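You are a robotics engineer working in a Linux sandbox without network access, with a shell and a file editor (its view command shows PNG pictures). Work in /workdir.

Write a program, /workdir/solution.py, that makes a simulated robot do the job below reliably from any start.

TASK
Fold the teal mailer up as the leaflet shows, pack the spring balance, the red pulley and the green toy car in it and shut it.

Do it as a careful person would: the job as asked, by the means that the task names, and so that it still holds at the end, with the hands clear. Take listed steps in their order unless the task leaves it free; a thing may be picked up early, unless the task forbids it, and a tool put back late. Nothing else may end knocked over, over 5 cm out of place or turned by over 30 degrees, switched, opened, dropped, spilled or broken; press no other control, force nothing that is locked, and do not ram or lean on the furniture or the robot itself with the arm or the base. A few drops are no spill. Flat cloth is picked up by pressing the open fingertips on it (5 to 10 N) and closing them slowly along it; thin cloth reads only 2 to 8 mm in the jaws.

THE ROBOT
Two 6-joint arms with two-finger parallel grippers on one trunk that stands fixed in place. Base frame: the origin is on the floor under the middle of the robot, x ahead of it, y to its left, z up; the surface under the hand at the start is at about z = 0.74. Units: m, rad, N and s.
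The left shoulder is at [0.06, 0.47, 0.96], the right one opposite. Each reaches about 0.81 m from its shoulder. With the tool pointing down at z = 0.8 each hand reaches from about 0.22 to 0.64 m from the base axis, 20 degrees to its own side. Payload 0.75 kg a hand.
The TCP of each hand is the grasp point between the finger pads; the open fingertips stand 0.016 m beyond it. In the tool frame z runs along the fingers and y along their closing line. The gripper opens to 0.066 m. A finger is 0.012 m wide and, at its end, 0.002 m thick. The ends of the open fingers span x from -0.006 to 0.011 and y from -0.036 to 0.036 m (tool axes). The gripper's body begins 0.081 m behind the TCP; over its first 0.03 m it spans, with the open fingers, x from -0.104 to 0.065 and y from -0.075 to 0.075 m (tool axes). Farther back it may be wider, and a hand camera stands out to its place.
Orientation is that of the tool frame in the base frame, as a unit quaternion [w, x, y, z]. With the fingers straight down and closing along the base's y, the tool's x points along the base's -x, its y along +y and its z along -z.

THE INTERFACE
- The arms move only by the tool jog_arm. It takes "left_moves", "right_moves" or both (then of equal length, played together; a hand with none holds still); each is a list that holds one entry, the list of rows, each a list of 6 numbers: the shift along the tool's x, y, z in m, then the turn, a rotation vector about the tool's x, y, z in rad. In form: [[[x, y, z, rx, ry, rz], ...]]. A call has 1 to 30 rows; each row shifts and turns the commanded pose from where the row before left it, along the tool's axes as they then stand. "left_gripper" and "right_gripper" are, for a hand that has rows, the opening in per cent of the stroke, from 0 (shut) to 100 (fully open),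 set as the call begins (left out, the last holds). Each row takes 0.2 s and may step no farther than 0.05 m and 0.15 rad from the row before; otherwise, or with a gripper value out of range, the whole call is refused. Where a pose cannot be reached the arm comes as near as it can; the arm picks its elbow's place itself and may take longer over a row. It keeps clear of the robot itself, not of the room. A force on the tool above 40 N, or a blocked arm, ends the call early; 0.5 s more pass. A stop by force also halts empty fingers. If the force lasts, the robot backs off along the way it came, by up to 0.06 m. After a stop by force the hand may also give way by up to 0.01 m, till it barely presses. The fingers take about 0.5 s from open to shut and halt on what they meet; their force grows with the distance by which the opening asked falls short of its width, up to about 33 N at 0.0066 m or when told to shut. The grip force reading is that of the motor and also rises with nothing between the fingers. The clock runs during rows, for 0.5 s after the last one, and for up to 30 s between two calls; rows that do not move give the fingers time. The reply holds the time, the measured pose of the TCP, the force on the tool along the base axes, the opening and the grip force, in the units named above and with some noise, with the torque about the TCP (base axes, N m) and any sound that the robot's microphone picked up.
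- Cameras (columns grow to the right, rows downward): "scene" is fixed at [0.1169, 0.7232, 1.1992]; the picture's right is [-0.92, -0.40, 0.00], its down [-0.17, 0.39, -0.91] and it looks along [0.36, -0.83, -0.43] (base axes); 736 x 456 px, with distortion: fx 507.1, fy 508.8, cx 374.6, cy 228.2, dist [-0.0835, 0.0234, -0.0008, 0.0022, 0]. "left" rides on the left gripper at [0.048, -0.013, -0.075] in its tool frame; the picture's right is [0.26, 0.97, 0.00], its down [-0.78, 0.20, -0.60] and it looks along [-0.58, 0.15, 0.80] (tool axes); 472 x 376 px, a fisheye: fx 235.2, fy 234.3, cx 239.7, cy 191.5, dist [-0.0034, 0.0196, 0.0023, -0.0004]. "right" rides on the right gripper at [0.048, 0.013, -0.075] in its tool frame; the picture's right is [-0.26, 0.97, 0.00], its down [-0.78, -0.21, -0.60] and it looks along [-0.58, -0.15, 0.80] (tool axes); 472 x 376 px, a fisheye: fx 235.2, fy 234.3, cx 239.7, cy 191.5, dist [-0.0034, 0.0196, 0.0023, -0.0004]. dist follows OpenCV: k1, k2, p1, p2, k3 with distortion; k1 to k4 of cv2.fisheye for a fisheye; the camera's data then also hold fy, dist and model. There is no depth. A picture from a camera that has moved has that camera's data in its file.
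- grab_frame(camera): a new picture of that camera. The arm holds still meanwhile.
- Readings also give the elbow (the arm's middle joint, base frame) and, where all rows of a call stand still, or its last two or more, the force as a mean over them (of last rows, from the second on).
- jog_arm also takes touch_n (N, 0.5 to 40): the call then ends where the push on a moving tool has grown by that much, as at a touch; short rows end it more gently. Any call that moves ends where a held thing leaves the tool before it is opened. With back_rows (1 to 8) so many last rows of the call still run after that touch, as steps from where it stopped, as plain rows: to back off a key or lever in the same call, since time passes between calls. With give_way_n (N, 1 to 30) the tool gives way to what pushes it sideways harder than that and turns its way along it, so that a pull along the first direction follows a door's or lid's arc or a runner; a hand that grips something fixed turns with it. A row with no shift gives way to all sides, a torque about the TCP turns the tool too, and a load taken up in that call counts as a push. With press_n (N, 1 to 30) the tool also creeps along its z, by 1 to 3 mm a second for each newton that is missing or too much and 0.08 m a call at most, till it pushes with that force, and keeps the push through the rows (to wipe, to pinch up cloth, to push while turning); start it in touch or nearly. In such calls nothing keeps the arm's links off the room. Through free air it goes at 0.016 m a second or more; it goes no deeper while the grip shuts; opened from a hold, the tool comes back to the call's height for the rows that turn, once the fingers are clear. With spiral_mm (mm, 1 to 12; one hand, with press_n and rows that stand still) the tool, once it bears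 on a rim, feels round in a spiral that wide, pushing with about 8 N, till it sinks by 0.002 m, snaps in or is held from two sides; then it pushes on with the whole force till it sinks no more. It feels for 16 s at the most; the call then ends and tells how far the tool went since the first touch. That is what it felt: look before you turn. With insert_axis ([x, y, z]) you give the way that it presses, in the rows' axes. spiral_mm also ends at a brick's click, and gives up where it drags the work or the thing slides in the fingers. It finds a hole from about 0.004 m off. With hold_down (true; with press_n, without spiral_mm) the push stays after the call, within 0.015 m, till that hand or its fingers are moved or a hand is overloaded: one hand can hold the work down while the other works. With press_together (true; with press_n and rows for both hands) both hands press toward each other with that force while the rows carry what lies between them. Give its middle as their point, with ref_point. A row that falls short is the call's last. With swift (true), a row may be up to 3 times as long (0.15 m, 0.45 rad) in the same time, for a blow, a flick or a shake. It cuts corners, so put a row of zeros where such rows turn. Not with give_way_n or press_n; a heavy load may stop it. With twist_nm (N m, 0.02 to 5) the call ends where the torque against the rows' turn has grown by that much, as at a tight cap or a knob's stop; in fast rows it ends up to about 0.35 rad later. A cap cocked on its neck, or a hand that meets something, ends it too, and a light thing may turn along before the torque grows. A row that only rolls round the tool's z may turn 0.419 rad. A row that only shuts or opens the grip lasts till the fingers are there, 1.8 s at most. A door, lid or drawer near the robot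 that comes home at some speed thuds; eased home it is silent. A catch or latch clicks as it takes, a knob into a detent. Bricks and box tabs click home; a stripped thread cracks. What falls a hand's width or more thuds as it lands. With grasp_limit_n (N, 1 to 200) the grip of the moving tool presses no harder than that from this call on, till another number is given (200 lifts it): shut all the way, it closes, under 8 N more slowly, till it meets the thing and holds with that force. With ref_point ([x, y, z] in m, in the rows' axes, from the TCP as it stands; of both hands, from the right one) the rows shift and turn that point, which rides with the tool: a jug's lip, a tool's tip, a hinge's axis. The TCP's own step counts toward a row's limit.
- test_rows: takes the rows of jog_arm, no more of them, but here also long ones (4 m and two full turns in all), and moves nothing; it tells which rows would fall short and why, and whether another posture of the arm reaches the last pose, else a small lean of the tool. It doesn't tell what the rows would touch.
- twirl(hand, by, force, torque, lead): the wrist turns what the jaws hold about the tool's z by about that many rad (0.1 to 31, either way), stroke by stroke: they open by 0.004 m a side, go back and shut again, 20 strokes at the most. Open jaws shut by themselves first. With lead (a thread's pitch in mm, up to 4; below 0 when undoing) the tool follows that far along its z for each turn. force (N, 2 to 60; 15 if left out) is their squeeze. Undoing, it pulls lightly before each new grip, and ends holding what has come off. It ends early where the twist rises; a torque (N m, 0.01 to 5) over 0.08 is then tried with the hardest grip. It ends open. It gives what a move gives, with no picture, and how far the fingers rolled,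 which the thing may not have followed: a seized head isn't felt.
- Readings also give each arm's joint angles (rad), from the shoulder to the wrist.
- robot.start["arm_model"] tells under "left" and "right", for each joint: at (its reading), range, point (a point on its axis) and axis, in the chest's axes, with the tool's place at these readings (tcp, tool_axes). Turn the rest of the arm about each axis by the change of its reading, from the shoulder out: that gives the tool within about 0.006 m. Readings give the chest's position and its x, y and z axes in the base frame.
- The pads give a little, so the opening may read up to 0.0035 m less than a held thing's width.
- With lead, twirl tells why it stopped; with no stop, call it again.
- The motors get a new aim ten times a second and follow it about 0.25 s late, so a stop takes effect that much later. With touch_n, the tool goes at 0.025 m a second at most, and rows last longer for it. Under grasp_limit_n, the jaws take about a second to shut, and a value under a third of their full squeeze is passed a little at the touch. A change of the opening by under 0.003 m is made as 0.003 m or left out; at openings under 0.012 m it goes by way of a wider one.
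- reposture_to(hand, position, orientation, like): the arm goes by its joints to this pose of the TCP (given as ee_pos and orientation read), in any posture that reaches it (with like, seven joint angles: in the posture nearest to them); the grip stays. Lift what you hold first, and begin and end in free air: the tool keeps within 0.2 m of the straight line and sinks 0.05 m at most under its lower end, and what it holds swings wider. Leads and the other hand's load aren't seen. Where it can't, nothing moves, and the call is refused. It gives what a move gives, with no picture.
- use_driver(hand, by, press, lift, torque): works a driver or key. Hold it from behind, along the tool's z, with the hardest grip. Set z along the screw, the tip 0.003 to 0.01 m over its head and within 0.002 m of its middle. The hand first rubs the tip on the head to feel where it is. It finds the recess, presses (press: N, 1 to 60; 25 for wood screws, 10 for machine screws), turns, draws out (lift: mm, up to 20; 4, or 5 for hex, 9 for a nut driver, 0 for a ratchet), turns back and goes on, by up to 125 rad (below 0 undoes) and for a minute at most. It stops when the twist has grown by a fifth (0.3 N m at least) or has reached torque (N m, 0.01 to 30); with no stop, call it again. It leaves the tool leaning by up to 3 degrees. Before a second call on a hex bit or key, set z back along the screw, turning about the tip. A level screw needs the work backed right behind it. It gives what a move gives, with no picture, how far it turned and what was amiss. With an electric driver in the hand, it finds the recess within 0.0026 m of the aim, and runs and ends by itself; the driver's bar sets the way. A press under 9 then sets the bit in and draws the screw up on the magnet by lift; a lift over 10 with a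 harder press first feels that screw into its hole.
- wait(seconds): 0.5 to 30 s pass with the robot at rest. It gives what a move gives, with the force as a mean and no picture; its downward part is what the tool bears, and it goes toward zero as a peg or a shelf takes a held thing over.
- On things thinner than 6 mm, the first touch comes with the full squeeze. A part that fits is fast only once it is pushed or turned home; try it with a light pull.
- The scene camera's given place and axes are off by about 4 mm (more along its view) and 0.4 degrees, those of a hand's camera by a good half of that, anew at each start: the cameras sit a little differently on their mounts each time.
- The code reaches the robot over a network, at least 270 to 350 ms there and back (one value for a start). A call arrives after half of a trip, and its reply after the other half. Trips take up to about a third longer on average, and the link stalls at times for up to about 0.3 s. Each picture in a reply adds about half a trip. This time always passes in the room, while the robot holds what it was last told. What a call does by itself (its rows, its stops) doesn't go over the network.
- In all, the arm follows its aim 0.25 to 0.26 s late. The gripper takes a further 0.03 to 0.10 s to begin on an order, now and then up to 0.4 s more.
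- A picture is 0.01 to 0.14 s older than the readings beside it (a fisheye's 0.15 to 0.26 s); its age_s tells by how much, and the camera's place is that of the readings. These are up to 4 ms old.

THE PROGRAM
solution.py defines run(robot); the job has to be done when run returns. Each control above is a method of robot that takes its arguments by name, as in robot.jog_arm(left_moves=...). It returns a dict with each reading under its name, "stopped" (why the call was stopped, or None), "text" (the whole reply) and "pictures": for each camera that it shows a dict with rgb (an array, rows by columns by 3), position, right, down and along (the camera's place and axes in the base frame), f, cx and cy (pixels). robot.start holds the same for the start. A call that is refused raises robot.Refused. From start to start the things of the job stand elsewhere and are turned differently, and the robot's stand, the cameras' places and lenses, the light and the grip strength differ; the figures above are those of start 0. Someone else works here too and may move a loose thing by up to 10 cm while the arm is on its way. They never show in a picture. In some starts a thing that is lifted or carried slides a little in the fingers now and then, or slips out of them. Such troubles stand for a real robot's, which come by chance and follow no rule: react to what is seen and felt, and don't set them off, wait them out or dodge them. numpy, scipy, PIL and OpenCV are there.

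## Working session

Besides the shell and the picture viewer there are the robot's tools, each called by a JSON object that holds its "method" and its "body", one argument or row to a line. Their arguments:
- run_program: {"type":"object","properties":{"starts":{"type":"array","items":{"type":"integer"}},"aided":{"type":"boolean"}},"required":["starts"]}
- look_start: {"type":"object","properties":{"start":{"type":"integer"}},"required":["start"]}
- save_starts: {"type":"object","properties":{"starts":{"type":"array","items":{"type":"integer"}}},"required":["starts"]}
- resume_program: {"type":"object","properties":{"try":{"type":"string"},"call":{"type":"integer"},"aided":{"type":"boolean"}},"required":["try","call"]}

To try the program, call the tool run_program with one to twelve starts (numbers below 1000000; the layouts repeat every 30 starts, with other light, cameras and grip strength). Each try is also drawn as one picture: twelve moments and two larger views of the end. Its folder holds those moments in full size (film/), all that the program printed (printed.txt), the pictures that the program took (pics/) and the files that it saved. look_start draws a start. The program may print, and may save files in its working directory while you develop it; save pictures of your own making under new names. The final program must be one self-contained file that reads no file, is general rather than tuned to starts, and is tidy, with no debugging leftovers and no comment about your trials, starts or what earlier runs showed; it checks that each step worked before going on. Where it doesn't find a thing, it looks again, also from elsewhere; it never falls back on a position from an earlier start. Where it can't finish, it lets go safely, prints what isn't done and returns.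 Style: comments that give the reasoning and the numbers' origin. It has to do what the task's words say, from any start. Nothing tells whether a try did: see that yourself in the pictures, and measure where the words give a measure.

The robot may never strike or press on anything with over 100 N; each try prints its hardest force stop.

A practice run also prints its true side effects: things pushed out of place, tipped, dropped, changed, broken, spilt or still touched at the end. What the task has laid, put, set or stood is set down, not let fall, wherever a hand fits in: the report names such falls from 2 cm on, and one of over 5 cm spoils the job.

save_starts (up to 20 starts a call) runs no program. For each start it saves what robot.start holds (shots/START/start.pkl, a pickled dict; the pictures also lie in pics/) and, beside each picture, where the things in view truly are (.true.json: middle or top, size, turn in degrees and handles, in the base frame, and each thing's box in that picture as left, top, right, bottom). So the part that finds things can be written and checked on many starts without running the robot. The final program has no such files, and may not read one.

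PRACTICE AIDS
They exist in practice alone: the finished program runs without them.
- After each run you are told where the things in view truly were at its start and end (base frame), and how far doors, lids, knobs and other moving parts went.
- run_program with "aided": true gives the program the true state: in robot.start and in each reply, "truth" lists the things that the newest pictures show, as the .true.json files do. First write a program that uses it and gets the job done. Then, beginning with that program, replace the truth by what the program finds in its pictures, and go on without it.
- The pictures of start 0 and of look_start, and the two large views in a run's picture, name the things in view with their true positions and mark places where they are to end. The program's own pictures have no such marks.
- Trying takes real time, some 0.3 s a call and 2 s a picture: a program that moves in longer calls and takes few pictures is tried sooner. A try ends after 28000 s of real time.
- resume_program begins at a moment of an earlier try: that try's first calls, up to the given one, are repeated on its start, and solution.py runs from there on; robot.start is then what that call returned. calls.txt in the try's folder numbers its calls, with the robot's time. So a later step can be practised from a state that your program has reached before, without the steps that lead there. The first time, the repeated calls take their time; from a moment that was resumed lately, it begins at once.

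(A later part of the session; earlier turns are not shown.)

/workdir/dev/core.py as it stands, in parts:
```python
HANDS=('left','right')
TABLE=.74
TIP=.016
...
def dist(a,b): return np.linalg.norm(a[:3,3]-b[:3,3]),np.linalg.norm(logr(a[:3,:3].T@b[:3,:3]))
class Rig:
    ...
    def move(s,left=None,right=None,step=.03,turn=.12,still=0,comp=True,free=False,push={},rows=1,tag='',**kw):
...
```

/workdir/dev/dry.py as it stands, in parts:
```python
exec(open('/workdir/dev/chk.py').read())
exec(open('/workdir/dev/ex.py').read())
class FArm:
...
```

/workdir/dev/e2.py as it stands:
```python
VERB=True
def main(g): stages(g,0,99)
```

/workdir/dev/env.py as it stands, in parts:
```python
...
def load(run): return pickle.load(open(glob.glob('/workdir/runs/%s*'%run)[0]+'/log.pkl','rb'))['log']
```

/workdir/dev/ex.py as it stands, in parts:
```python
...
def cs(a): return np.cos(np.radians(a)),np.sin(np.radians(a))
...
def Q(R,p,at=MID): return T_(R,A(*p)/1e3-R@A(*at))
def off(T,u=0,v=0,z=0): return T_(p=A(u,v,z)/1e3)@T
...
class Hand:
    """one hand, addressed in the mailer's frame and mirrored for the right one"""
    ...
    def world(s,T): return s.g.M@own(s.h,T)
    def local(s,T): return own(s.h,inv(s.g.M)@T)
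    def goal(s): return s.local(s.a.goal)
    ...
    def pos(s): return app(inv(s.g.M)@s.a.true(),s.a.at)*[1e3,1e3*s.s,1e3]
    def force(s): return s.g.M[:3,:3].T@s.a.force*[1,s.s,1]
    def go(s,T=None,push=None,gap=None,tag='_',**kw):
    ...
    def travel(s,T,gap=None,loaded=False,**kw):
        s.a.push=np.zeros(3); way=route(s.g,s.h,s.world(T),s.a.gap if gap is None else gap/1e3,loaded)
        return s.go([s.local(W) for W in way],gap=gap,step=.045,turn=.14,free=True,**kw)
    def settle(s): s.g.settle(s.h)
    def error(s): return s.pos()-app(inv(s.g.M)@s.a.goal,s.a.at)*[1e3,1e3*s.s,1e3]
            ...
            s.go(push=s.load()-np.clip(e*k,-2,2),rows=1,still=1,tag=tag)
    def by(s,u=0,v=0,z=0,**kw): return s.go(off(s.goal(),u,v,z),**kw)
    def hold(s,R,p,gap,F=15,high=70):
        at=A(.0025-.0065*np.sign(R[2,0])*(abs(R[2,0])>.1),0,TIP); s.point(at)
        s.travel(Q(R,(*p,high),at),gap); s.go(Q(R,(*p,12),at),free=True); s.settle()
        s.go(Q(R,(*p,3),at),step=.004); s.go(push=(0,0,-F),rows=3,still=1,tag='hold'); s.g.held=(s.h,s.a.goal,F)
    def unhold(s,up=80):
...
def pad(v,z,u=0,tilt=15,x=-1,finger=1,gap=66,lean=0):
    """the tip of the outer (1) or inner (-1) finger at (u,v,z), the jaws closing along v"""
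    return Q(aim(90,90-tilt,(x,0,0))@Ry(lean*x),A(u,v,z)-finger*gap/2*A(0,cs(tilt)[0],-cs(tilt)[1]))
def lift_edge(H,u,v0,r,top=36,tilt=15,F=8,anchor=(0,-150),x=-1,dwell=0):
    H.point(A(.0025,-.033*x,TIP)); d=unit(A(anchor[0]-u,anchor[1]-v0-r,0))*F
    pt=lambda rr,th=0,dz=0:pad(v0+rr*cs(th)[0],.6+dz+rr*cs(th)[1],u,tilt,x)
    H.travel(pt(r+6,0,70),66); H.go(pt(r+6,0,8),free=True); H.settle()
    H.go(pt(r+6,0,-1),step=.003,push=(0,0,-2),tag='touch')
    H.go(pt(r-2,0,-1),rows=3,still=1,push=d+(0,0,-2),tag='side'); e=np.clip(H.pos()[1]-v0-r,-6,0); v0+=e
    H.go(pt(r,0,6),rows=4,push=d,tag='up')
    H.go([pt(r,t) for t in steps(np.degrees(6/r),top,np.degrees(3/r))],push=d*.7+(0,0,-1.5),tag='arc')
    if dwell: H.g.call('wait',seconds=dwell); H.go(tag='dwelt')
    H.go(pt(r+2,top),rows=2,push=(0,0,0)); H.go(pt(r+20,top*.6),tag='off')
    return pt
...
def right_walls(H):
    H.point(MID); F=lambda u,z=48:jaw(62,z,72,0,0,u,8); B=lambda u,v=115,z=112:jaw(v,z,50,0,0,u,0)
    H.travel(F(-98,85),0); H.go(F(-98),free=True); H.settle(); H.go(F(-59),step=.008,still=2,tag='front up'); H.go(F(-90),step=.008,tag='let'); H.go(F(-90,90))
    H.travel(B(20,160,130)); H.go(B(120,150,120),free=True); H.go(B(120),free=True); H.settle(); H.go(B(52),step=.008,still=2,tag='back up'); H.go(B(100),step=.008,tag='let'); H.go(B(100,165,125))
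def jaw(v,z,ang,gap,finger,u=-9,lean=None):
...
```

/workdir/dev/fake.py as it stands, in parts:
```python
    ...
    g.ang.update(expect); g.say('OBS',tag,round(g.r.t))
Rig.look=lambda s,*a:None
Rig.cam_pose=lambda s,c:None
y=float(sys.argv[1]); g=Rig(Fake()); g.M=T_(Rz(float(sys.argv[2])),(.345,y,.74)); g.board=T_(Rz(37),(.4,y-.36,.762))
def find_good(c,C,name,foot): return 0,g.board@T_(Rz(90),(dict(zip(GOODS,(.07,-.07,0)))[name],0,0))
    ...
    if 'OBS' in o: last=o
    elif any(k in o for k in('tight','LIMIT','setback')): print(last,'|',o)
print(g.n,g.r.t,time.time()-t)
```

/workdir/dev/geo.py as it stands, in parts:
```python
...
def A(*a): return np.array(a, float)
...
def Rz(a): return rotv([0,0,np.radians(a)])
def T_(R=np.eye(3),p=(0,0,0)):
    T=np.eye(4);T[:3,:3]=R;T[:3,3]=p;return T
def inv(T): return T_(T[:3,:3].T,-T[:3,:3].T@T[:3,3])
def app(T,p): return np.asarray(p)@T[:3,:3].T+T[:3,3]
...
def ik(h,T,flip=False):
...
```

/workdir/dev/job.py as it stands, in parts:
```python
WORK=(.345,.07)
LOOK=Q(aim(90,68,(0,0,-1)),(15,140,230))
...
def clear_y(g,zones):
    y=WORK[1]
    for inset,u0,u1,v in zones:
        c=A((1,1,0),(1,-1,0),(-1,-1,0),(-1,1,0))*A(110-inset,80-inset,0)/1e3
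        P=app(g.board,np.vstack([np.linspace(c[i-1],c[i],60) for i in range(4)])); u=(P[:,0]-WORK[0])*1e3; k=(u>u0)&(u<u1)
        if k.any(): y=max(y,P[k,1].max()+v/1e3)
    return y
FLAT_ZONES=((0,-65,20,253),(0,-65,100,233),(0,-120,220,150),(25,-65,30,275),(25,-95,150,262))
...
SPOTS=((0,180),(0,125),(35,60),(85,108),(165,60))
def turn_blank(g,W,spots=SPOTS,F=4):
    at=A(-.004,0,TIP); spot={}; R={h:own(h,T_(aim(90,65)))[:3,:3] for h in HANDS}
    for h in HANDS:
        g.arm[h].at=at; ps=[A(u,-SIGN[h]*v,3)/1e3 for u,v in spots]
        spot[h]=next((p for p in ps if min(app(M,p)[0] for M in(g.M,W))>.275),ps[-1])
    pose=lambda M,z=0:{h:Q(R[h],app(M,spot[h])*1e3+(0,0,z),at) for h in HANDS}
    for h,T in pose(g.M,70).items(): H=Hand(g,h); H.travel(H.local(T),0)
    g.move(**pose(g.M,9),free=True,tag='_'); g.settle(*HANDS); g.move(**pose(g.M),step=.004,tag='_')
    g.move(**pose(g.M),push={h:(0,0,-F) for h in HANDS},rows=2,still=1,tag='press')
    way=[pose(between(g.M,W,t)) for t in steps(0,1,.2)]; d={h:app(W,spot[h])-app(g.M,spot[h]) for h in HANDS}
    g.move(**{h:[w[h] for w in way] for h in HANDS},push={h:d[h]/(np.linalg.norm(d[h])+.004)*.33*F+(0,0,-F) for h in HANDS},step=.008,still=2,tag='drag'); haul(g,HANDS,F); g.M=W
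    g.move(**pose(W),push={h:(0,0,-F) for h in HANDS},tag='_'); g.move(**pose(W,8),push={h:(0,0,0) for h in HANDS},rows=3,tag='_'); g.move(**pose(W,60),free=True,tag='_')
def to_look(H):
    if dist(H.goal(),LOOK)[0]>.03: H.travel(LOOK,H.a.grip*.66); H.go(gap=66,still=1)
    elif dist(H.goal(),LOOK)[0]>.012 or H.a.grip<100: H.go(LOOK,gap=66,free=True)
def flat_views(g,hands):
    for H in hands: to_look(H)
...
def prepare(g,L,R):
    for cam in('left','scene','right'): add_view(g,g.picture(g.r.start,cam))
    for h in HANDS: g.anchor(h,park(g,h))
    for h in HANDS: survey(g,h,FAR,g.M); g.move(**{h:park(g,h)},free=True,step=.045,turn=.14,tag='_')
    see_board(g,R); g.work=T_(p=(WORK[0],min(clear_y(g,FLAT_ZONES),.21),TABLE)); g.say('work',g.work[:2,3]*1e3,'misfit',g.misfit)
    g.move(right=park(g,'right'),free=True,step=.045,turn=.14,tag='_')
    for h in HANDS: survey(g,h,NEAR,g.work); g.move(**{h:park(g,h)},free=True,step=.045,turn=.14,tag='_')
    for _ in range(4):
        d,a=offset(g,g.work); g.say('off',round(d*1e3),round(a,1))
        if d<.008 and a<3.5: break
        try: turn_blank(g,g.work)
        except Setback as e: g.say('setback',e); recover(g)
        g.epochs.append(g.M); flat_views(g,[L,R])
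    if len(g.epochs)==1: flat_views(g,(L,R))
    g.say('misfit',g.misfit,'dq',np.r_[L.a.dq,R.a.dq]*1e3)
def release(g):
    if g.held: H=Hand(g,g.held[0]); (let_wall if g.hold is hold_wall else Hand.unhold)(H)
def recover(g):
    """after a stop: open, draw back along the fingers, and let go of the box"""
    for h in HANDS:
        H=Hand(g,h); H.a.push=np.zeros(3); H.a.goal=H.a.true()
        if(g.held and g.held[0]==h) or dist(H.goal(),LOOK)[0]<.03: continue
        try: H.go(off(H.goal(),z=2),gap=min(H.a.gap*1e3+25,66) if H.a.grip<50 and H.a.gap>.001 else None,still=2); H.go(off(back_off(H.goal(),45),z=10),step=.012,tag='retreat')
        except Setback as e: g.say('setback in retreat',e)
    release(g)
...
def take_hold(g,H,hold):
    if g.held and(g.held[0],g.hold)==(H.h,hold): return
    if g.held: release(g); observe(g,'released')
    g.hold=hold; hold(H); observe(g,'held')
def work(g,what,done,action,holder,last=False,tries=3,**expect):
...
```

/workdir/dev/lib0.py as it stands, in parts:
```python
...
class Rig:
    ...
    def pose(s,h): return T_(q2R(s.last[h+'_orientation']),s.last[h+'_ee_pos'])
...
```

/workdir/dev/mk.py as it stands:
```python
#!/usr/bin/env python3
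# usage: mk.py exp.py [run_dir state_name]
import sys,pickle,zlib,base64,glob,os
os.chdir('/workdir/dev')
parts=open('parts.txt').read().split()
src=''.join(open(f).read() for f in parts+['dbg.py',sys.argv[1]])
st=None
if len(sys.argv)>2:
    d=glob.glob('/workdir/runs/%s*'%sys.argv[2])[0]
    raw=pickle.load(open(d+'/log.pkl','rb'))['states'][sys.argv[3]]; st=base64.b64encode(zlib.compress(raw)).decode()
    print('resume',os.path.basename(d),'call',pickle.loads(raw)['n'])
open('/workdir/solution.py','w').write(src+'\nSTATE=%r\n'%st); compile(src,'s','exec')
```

```bash
cd /workdir; cat > dev/t1.py <<'E'
exec(open('/workdir/dev/env.py').read())
np.set_printoptions(precision=1)
def dump(run,h,a,b,at):
  for r in load(run):
    if 'arms' in r and a<=r['n']<=b and h in r['hands']:
        x=r['arms'][h]; Mi=inv(r['M']); print(r['n'],r['tag'][:8].ljust(8),'true',app(Mi@x['true'],at)*1e3,'goal',app(Mi@x['goal'],at)*1e3,'F',x['force'],'cmd-q',(ik(h,x['cmd'])-x['q'])*1e3,x['side'].astype(int))
at=A(.0025,-.033*-1,TIP)
at=A(.0025,.033,TIP)
dump('058_start14','left',72,77,at);dump('058_start14','left',103,109,at); dump('058_start18','left',128,134,at); dump('058_start18','left',182,190,at);dump('058_start0','left',150,157,at)
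for run in('058_start14','058_start18','058_start0'):
  L=[r for r in load(run) if 'arms' in r]; print(L[-1]['arms']['left']['edge']*1e3)
E
python3 dev/t1.py; grep -n "" runs/058_start14/calls.txt | sed -n '105,109p' | cut -c1-600
```

```text
72 _settle  true [ 77.7 140.8   6.6] goal [ 78.  140.    8.6] F [-3.4  1.7  0.3] cmd-q [  3.   -6.1 -12.8   2.9  -3.3  -3.8] [ 1  1 -1 -1 -1 -1]
73 _settle  true [ 75.9 141.1   6.9] goal [ 78.  140.    8.6] F [ 0.7  0.3 -3.4] cmd-q [  4.  -28.8 -12.2   3.4  -2.4   0.1] [ 1 -1 -1 -1  1 -1]
74 touch    true [ 77.6 138.8   1.8] goal [ 78.  140.   -0.4] F [-6.7  4.7  9.2] cmd-q [  0.7   3.8  -9.7   9.3 -10.2 -15.1] [ 1  1 -1  1 -1 -1]
75 side     true [ 76.5 133.4   2. ] goal [ 78.  132.   -0.4] F [-3.4 15.2  9. ] cmd-q [ 65.2   5.8 -16.7  21.3  -2.4   5.9] [ 1  1 -1 -1  1  1]
76 up       true [ 76.7 132.7   6.9] goal [ 78.  133.4   6.6] F [ 6.3  7.9 -2.4] cmd-q [ 53.8 -25.2  -2.9  19.9   7.2  13.6] [-1 -1  1 -1  1  1]
77 arc      true [ 76.8 124.3  29.7] goal [ 78.  124.1  29.4] F [-0.2  8.7  0.9] cmd-q [ 48.2 -26.4 -11.5  10.6  -6.3   6.3] [ 1 -1 -1 -1  1  1]
103 _        true [-77.3 139.1  71.1] goal [-78.  140.   70.6] F [ 1.  -0.1  2.1] cmd-q [ 1.4 -1.6  6.5  4.6 -5.5 -4. ] [ 1  1  1 -1 -1  1]
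104 _        true [-77.9 138.9   8.7] goal [-78.  140.    8.6] F [ 1.5 -0.2  1.9] cmd-q [-3.5 -2.3  7.1  6.9 -8.5 -2.2] [-1  1  1  1 -1 -1]
105 _settle  true [-77.1 140.4   7.6] goal [-78.  140.    8.6] F [ 2.8 -1.8 -2.2] cmd-q [ -3.  -19.1   6.7   7.6  -0.2 -13.5] [-1 -1  1 -1 -1  1]
106 _settle  true [-78.2 140.    7.5] goal [-78.  140.    8.6] F [ 3.  -1.8 -3.3] cmd-q [ -3.8 -21.6   6.9   5.8   5.4 -14. ] [-1 -1  1  1  1 -1]
107 touch    true [-79.8 140.8   1.6] goal [-78.  140.   -0.4] F [-3.2  6.  22.8] cmd-q [  0.3  10.3   2.1   3.6 -11.4 -18.3] [-1  1  1  1 -1 -1]
109 _        true [-78.  138.3   6.3] goal [-80.2 140.3   3.5] F [ 2.8 -2.2 -3.1] cmd-q [  0.2  -8.5  -3.7 -17.4   8.6  26. ] [ 0 -1  0 -1  1  1]
128 _        true [-77.  140.2  72. ] goal [-78.  140.   70.6] F [1.1 0.  3.1] cmd-q [ 4.9  2.4 -0.7  1.  -7.9  3.6] [ 1  1  1  1 -1  1]
129 _        true [-78.  139.7  10.2] goal [-78.  140.    8.6] F [ 1.  -0.5  2.2] cmd-q [ 1.8  8.8 -5.   4.1 -5.7  1.7] [ 1  1  1  1 -1 -1]
130 _settle  true [-79.5 140.4   8.2] goal [-78.  140.    8.6] F [-2.1  1.6  2. ] cmd-q [  1.3   3.8 -15.    4.4  -4.1  -6.5] [ 1  1 -1  1 -1  1]
131 _settle  true [-78.6 140.1   8.4] goal [-78.  140.    8.6] F [-2.6  0.8  1.5] cmd-q [  0.8   3.4 -14.2   7.8  -5.1  -1.8] [ 1  1 -1  1 -1 -1]
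132 touch    true [-77.8 139.8   0.5] goal [-78.  140.   -0.4] F [-6.7  6.6 23.8] cmd-q [  4.    9.1 -12.8 -10.   -9.5  -1.8] [-1  1 -1  1 -1 -1]
134 _        true [-77.  138.8   3.9] goal [-77.6 139.5   2.7] F [-1.  -0.4 -3.6] cmd-q [ -1.7 -11.7  -8.4   2.4   3.6  10. ] [ 0 -1  0 -1  1  1]
182 _        true [-76.9 139.4  69.7] goal [-78.  140.   70.6] F [ 1.  -0.5  3.8] cmd-q [ 0.7  0.   6.   5.8 -1.2 -2.8] [ 1  1  1  1 -1  1]
183 _        true [-76.1 139.7   9.4] goal [-78.  140.    8.6] F [0.8 0.2 1.9] cmd-q [ 2.5  6.2  7.9 13.9 -5.3 -6.9] [ 1  1  1  1 -1 -1]
184 _settle  true [-77.1 140.4   8. ] goal [-78.  140.    8.6] F [ 0.8 -0.3  3. ] cmd-q [ 4.3  2.7  6.4  4.1 -1.   3.2] [ 1  1  1  1 -1 -1]
185 _settle  true [-80.4 139.9   8. ] goal [-78.  140.    8.6] F [ 2.6 -0.9 -4. ] cmd-q [ -0.4 -14.    6.7  12.1   3.4  -9.1] [ 1 -1  1 -1  1  1]
186 touch    true [-78.5 141.6   0.7] goal [-78.  140.   -0.4] F [-1.6  2.1 11.8] cmd-q [ -1.1  11.7   4.8  14.6  -6.  -20.9] [-1  1  1  1 -1 -1]
187 side     true [-75.  129.7   0.8] goal [-78.  132.   -0.4] F [-3.7 12.5  6.6] cmd-q [ 25.9   2.5 -14.3  24.2  -1.  -16.8] [ 1  1 -1 -1 -1  1]
188 up       true [-77.7 128.    6.2] goal [-78.  129.7   6.6] F [-3.2 11.4 -3.9] cmd-q [ 26.1 -23.2 -15.4  30.6   1.1 -22.5] [ 1 -1 -1 -1  1  1]
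189 arc      true [-76.3 119.   30.3] goal [-78.  120.3  29.4] F [-2.9  7.3 -0.6] cmd-q [ 21.3 -14.6 -15.   18.2   2.1  -8.9] [ 1 -1 -1 -1  1  1]
190 _        true [-79.6 123.2  31.2] goal [-78.  122.   30.6] F [ 2.6 -1.5 -3.6] cmd-q [ -8.4  -8.6   4.7  19.7   3.3 -26.7] [-1 -1  1 -1  1  1]
150 _        true [-77.1 139.9  70.7] goal [-78.  140.   70.6] F [0.2 0.  2.4] cmd-q [10.4 -5.  -0.8 -6.  -6.9 18.4] [ 1  1  1 -1 -1  1]
151 _        true [-78.4 139.6  10.6] goal [-78.  140.    8.6] F [0.7 0.2 2. ] cmd-q [ 8.5  2.9 -4.   6.9 -9.1 -0.8] [ 1  1  1  1 -1 -1]
152 _settle  true [-78.9 140.4   9. ] goal [-78.  140.    8.6] F [-1.6  1.7  1.4] cmd-q [  9.1   1.2 -10.1   1.6  -8.8   4.8] [ 1  1 -1  1 -1 -1]
153 touch    true [-79.8 140.4   0.2] goal [-78.  140.   -0.4] F [-4.2  8.5 18.2] cmd-q [ 13.1   5.1 -10.1 -18.9 -14.8  14.9] [ 1  1 -1  1 -1 -1]
154 side     true [-81.4 130.    0.2] goal [-78.  132.   -0.4] F [-2.8  8.6  3.9] cmd-q [ 15.1   0.3 -24.7   6.9  -4.8  -2.9] [ 1  1 -1 -1  1  1]
155 up       true [-81.4 129.6   4.5] goal [-78.  130.    6.6] F [-3.2  8.8 -4.1] cmd-q [ 19.7 -33.9 -28.7  -4.6  -1.3  12.4] [ 1 -1 -1 -1  1  1]
156 arc      true [-81.2 122.4  27.8] goal [-78.  120.6  29.4] F [-1.8  8.8  0.5] cmd-q [ 17.7 -25.7 -29.5   2.2   0.9  -1.9] [ 1 -1 -1 -1  1  1]
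157 _        true [-80.4 124.6  29.1] goal [-78.  122.2  30.6] F [-0.2 -1.1 -3.4] cmd-q [  2.5 -25.7 -10.1 -10.7   0.3  11.1] [-1 -1  1 -1  1 -1]
[[ -3.6 -13.1   0.8   2.6  -0.9 -14.4]
 [ -6.2 -10.9  -0.3   2.2   0.2 -14.2]
 [ -1.1 -15.3   1.8   3.1  -1.9 -14.6]]
[[ 2.9 -6.5 -5.2 -0.5 -2.3  2.9]
 [ 2.1 -6.  -7.8  1.8 -1.9  4.2]
 [ 3.8 -7.1 -2.7 -2.8 -2.7  1.7]]
[[ -9.   -0.7  -0.1  -4.9   1.8  -5.8]
 [ -7.7   1.5  -1.4 -11.4   1.1  -8.1]
 [-10.3  -3.    1.2   1.6   2.6  -3.5]]
105:105 231.4 s jog_arm
106:106 232.4 s jog_arm
107:107 233.8 s jog_arm
108:108 235.4 s jog_arm
109:109 236.8 s jog_arm
```

```bash
cd /workdir
python3 - <<'E'
s=open('dev/ex.py').read()
s=s.replace("    def by(s,","""    def touch(s,T,above=3.5):
        \"\"\"lowers the hand in small steps onto a surface expected at pose T; returns how far above T it was met\"\"\"
        s.go(off(T,z=above+1.5),step=.004); free=s.force()[2]
        for dz in np.arange(above-.5,-5,-1.5):
            s.go(off(T,z=dz))
            if s.force()[2]-free>4 or s.error()[2]>3: break
        dz+=s.error()[2]; s.g.say('touch',s.h,round(dz,1),round(free),round(s.force()[2])); return dz
    def by(s,""")
s=s.replace("""        s.go(Q(R,(*p,3),at),step=.004); s.go(push=(0,0,-F),rows=3,still=1,tag='hold');""","""        dz=s.touch(Q(R,(*p,3),at),2); s.go(Q(R,(*p,3+dz),at),push=(0,0,-F),rows=3,still=1,tag='hold');""")
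s=s.replace("""    pt=lambda rr,th=0,dz=0:pad(v0+rr*cs(th)[0],.6+dz+rr*cs(th)[1],u,tilt,x)
    H.travel(pt(r+6,0,70),66); H.go(pt(r+6,0,8),free=True); H.settle()
    H.go(pt(r+6,0,-1),step=.003,push=(0,0,-2),tag='touch')
""","""    z0=.6; pt=lambda rr,th=0,dz=0:pad(v0+rr*cs(th)[0],z0+dz+rr*cs(th)[1],u,tilt,x)
    H.travel(pt(r+7,0,60),66); H.go(pt(r+7,0,9),free=True); H.settle()
    z0+=H.touch(pt(r+7,0,-.6)); H.go(pt(r+7,0,-1),push=(0,0,-2),tag='touch')
""")
open('dev/ex.py','w').write(s)
s=open('dev/job.py').read()
s=s.replace("at=A(-.004,0,TIP); spot={}","at=A(.009,0,TIP); spot={}")
s=s.replace("""    pose=lambda M,z=0:{h:Q(R[h],app(M,spot[h])*1e3+(0,0,z),at) for h in HANDS}""","""    dz={h:0 for h in HANDS}; pose=lambda M,z=0:{h:Q(R[h],app(M,spot[h])*1e3+(0,0,z+dz[h]),at) for h in HANDS}""")
s=s.replace("""g.settle(*HANDS); g.move(**pose(g.M),step=.004,tag='_')
""","""g.settle(*HANDS)
    for h,T in pose(g.M).items(): H=Hand(g,h); dz[h]=H.touch(H.local(T),2)
""")
s=s.replace("def turn_blank(g,W,spots=SPOTS,F=4)","def turn_blank(g,W,spots=SPOTS,F=5)")
s=s.replace("""def to_look(H):
    if dist(H.goal(),LOOK)[0]>.03: H.travel(LOOK,H.a.grip*.66); H.go(gap=66,still=1)
    elif dist(H.goal(),LOOK)[0]>.012 or H.a.grip<100: H.go(LOOK,gap=66,free=True)
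""","""def reachable(H,T,elbow=.45): q=ik(H.h,H.world(T)); return q is not None and q[2]>elbow
def to_look(H):
    T=next((T for v in range(0,200,10) for T in[off(LOOK,v=v)] if reachable(H,T)),LOOK); d=dist(H.goal(),T)[0]
    if d>.012: H.travel(T,66 if d<.03 or H.a.grip>50 else H.a.grip*.66)
    if H.a.grip<100: H.go(gap=66,still=1)
""")
s=s.replace("dist(H.goal(),LOOK)[0]<.03: continue","H.pos()[2]>200: continue")
s=s.replace("g.hold is hold_wall","g.hold=='hold_wall'").replace("(g.held[0],g.hold)==(H.h,hold)","(g.held[0],g.hold)==(H.h,hold.__name__)").replace("g.hold=hold; hold(H)","g.hold=hold.__name__; hold(H)")
open('dev/job.py','w').write(s)
s=open('dev/fake.py').read()
s=s.replace("Rig.look=lambda","Hand.touch=lambda s,T,above=0:(s.go(T),0)[1]\nRig.look=lambda")
open('dev/fake.py','w').write(s)
E
python3 dev/fake.py .21 3 | tail; python3 dev/mk.py e2.py
```

```text
120 OBS held 367 | LIMIT right [0.8 1.2 0.6 0.9 1.  0.1]
120 OBS held 367 | LIMIT right [0.8 1.2 0.6 0.9 1.  0.1]
147 OBS fearR 466 | 156 setback upright unreachable right [0.5 0.1 0.9]
570 1464.7000000001071 12.172428607940674
```

```bash
cd /workdir; python3 - <<'E'
s=open('dev/ex.py').read()
s=s.replace("H.go(B(120,150,120),free=True); H.go(B(120),free=True);","u=74+112*np.tan(np.radians(90-H.g.ang['back'])); H.go(B(u,150,120),free=True); H.go(B(u),free=True);")
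s=s.replace("H.go(B(100),step=.008,tag='let'); H.go(B(100,165,125))","H.go(B(92),step=.008,tag='let'); H.go(B(92,165,125))")
open('dev/ex.py','w').write(s)
s=open('dev/fake.py').read()
s=s.replace("(.345,y,.74)","(float(sys.argv[3]) if len(sys.argv)>3 else .345,y,.74)").replace("(.4,y-.36,.762)","(.4,min(y-.36,-.2),.762)")
s=s.replace("print(last,'|',o)","print(last,'|',o[:80]); last=last")
open('dev/fake.py','w').write(s)
E
for a in ".21 0" ".21 -4" ".21 -9" ".21 -4 .33" ".218 -2 .353" ".16 4 .355" ".16 -4 .33"; do echo == $a; python3 dev/fake.py $a 2>&1 | uniq | tail -5 | cut -c1-200; done
```

```text
== .21 0
560 1437.7000000001033 11.046228885650635
== .21 -4
207 OBS drag 598 | 207 tight route left 17 19
557 1428.8000000001014 10.264872789382935
== .21 -9
208 OBS drag 599 | 208 tight route left 16 19
398 OBS wingR 1023 | 419 tight route right 17 19
559 1429.0000000001012 12.66957950592041
== .21 -4 .33
207 OBS drag 596 | 207 tight route left 17 19
557 1427.000000000101 10.067570686340332
== .218 -2 .353
210 OBS drag 609 | 210 tight route left 17 19
560 1439.3000000001032 11.300626754760742
== .16 4 .355
557 1418.8000000001002 10.735911130905151
== .16 -4 .33
205 OBS drag 581 | 205 tight route left 17 19
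555 1411.6000000000986 10.349649429321289
```

```bash
cd /workdir; python3 - <<'E'
s=open('dev/job.py').read()
s=s.replace("g.work=T_(p=(WORK[0],min(clear_y(g,FLAT_ZONES),.21),TABLE));","y=min(clear_y(g,FLAT_ZONES),.21); g.work=T_(Rz(np.interp(y,(.16,.21),(0,-3))),(WORK[0],y,TABLE));")
open('dev/job.py','w').write(s)
E
python3 dev/mk.py e2.py
```

```text
(no output)
```

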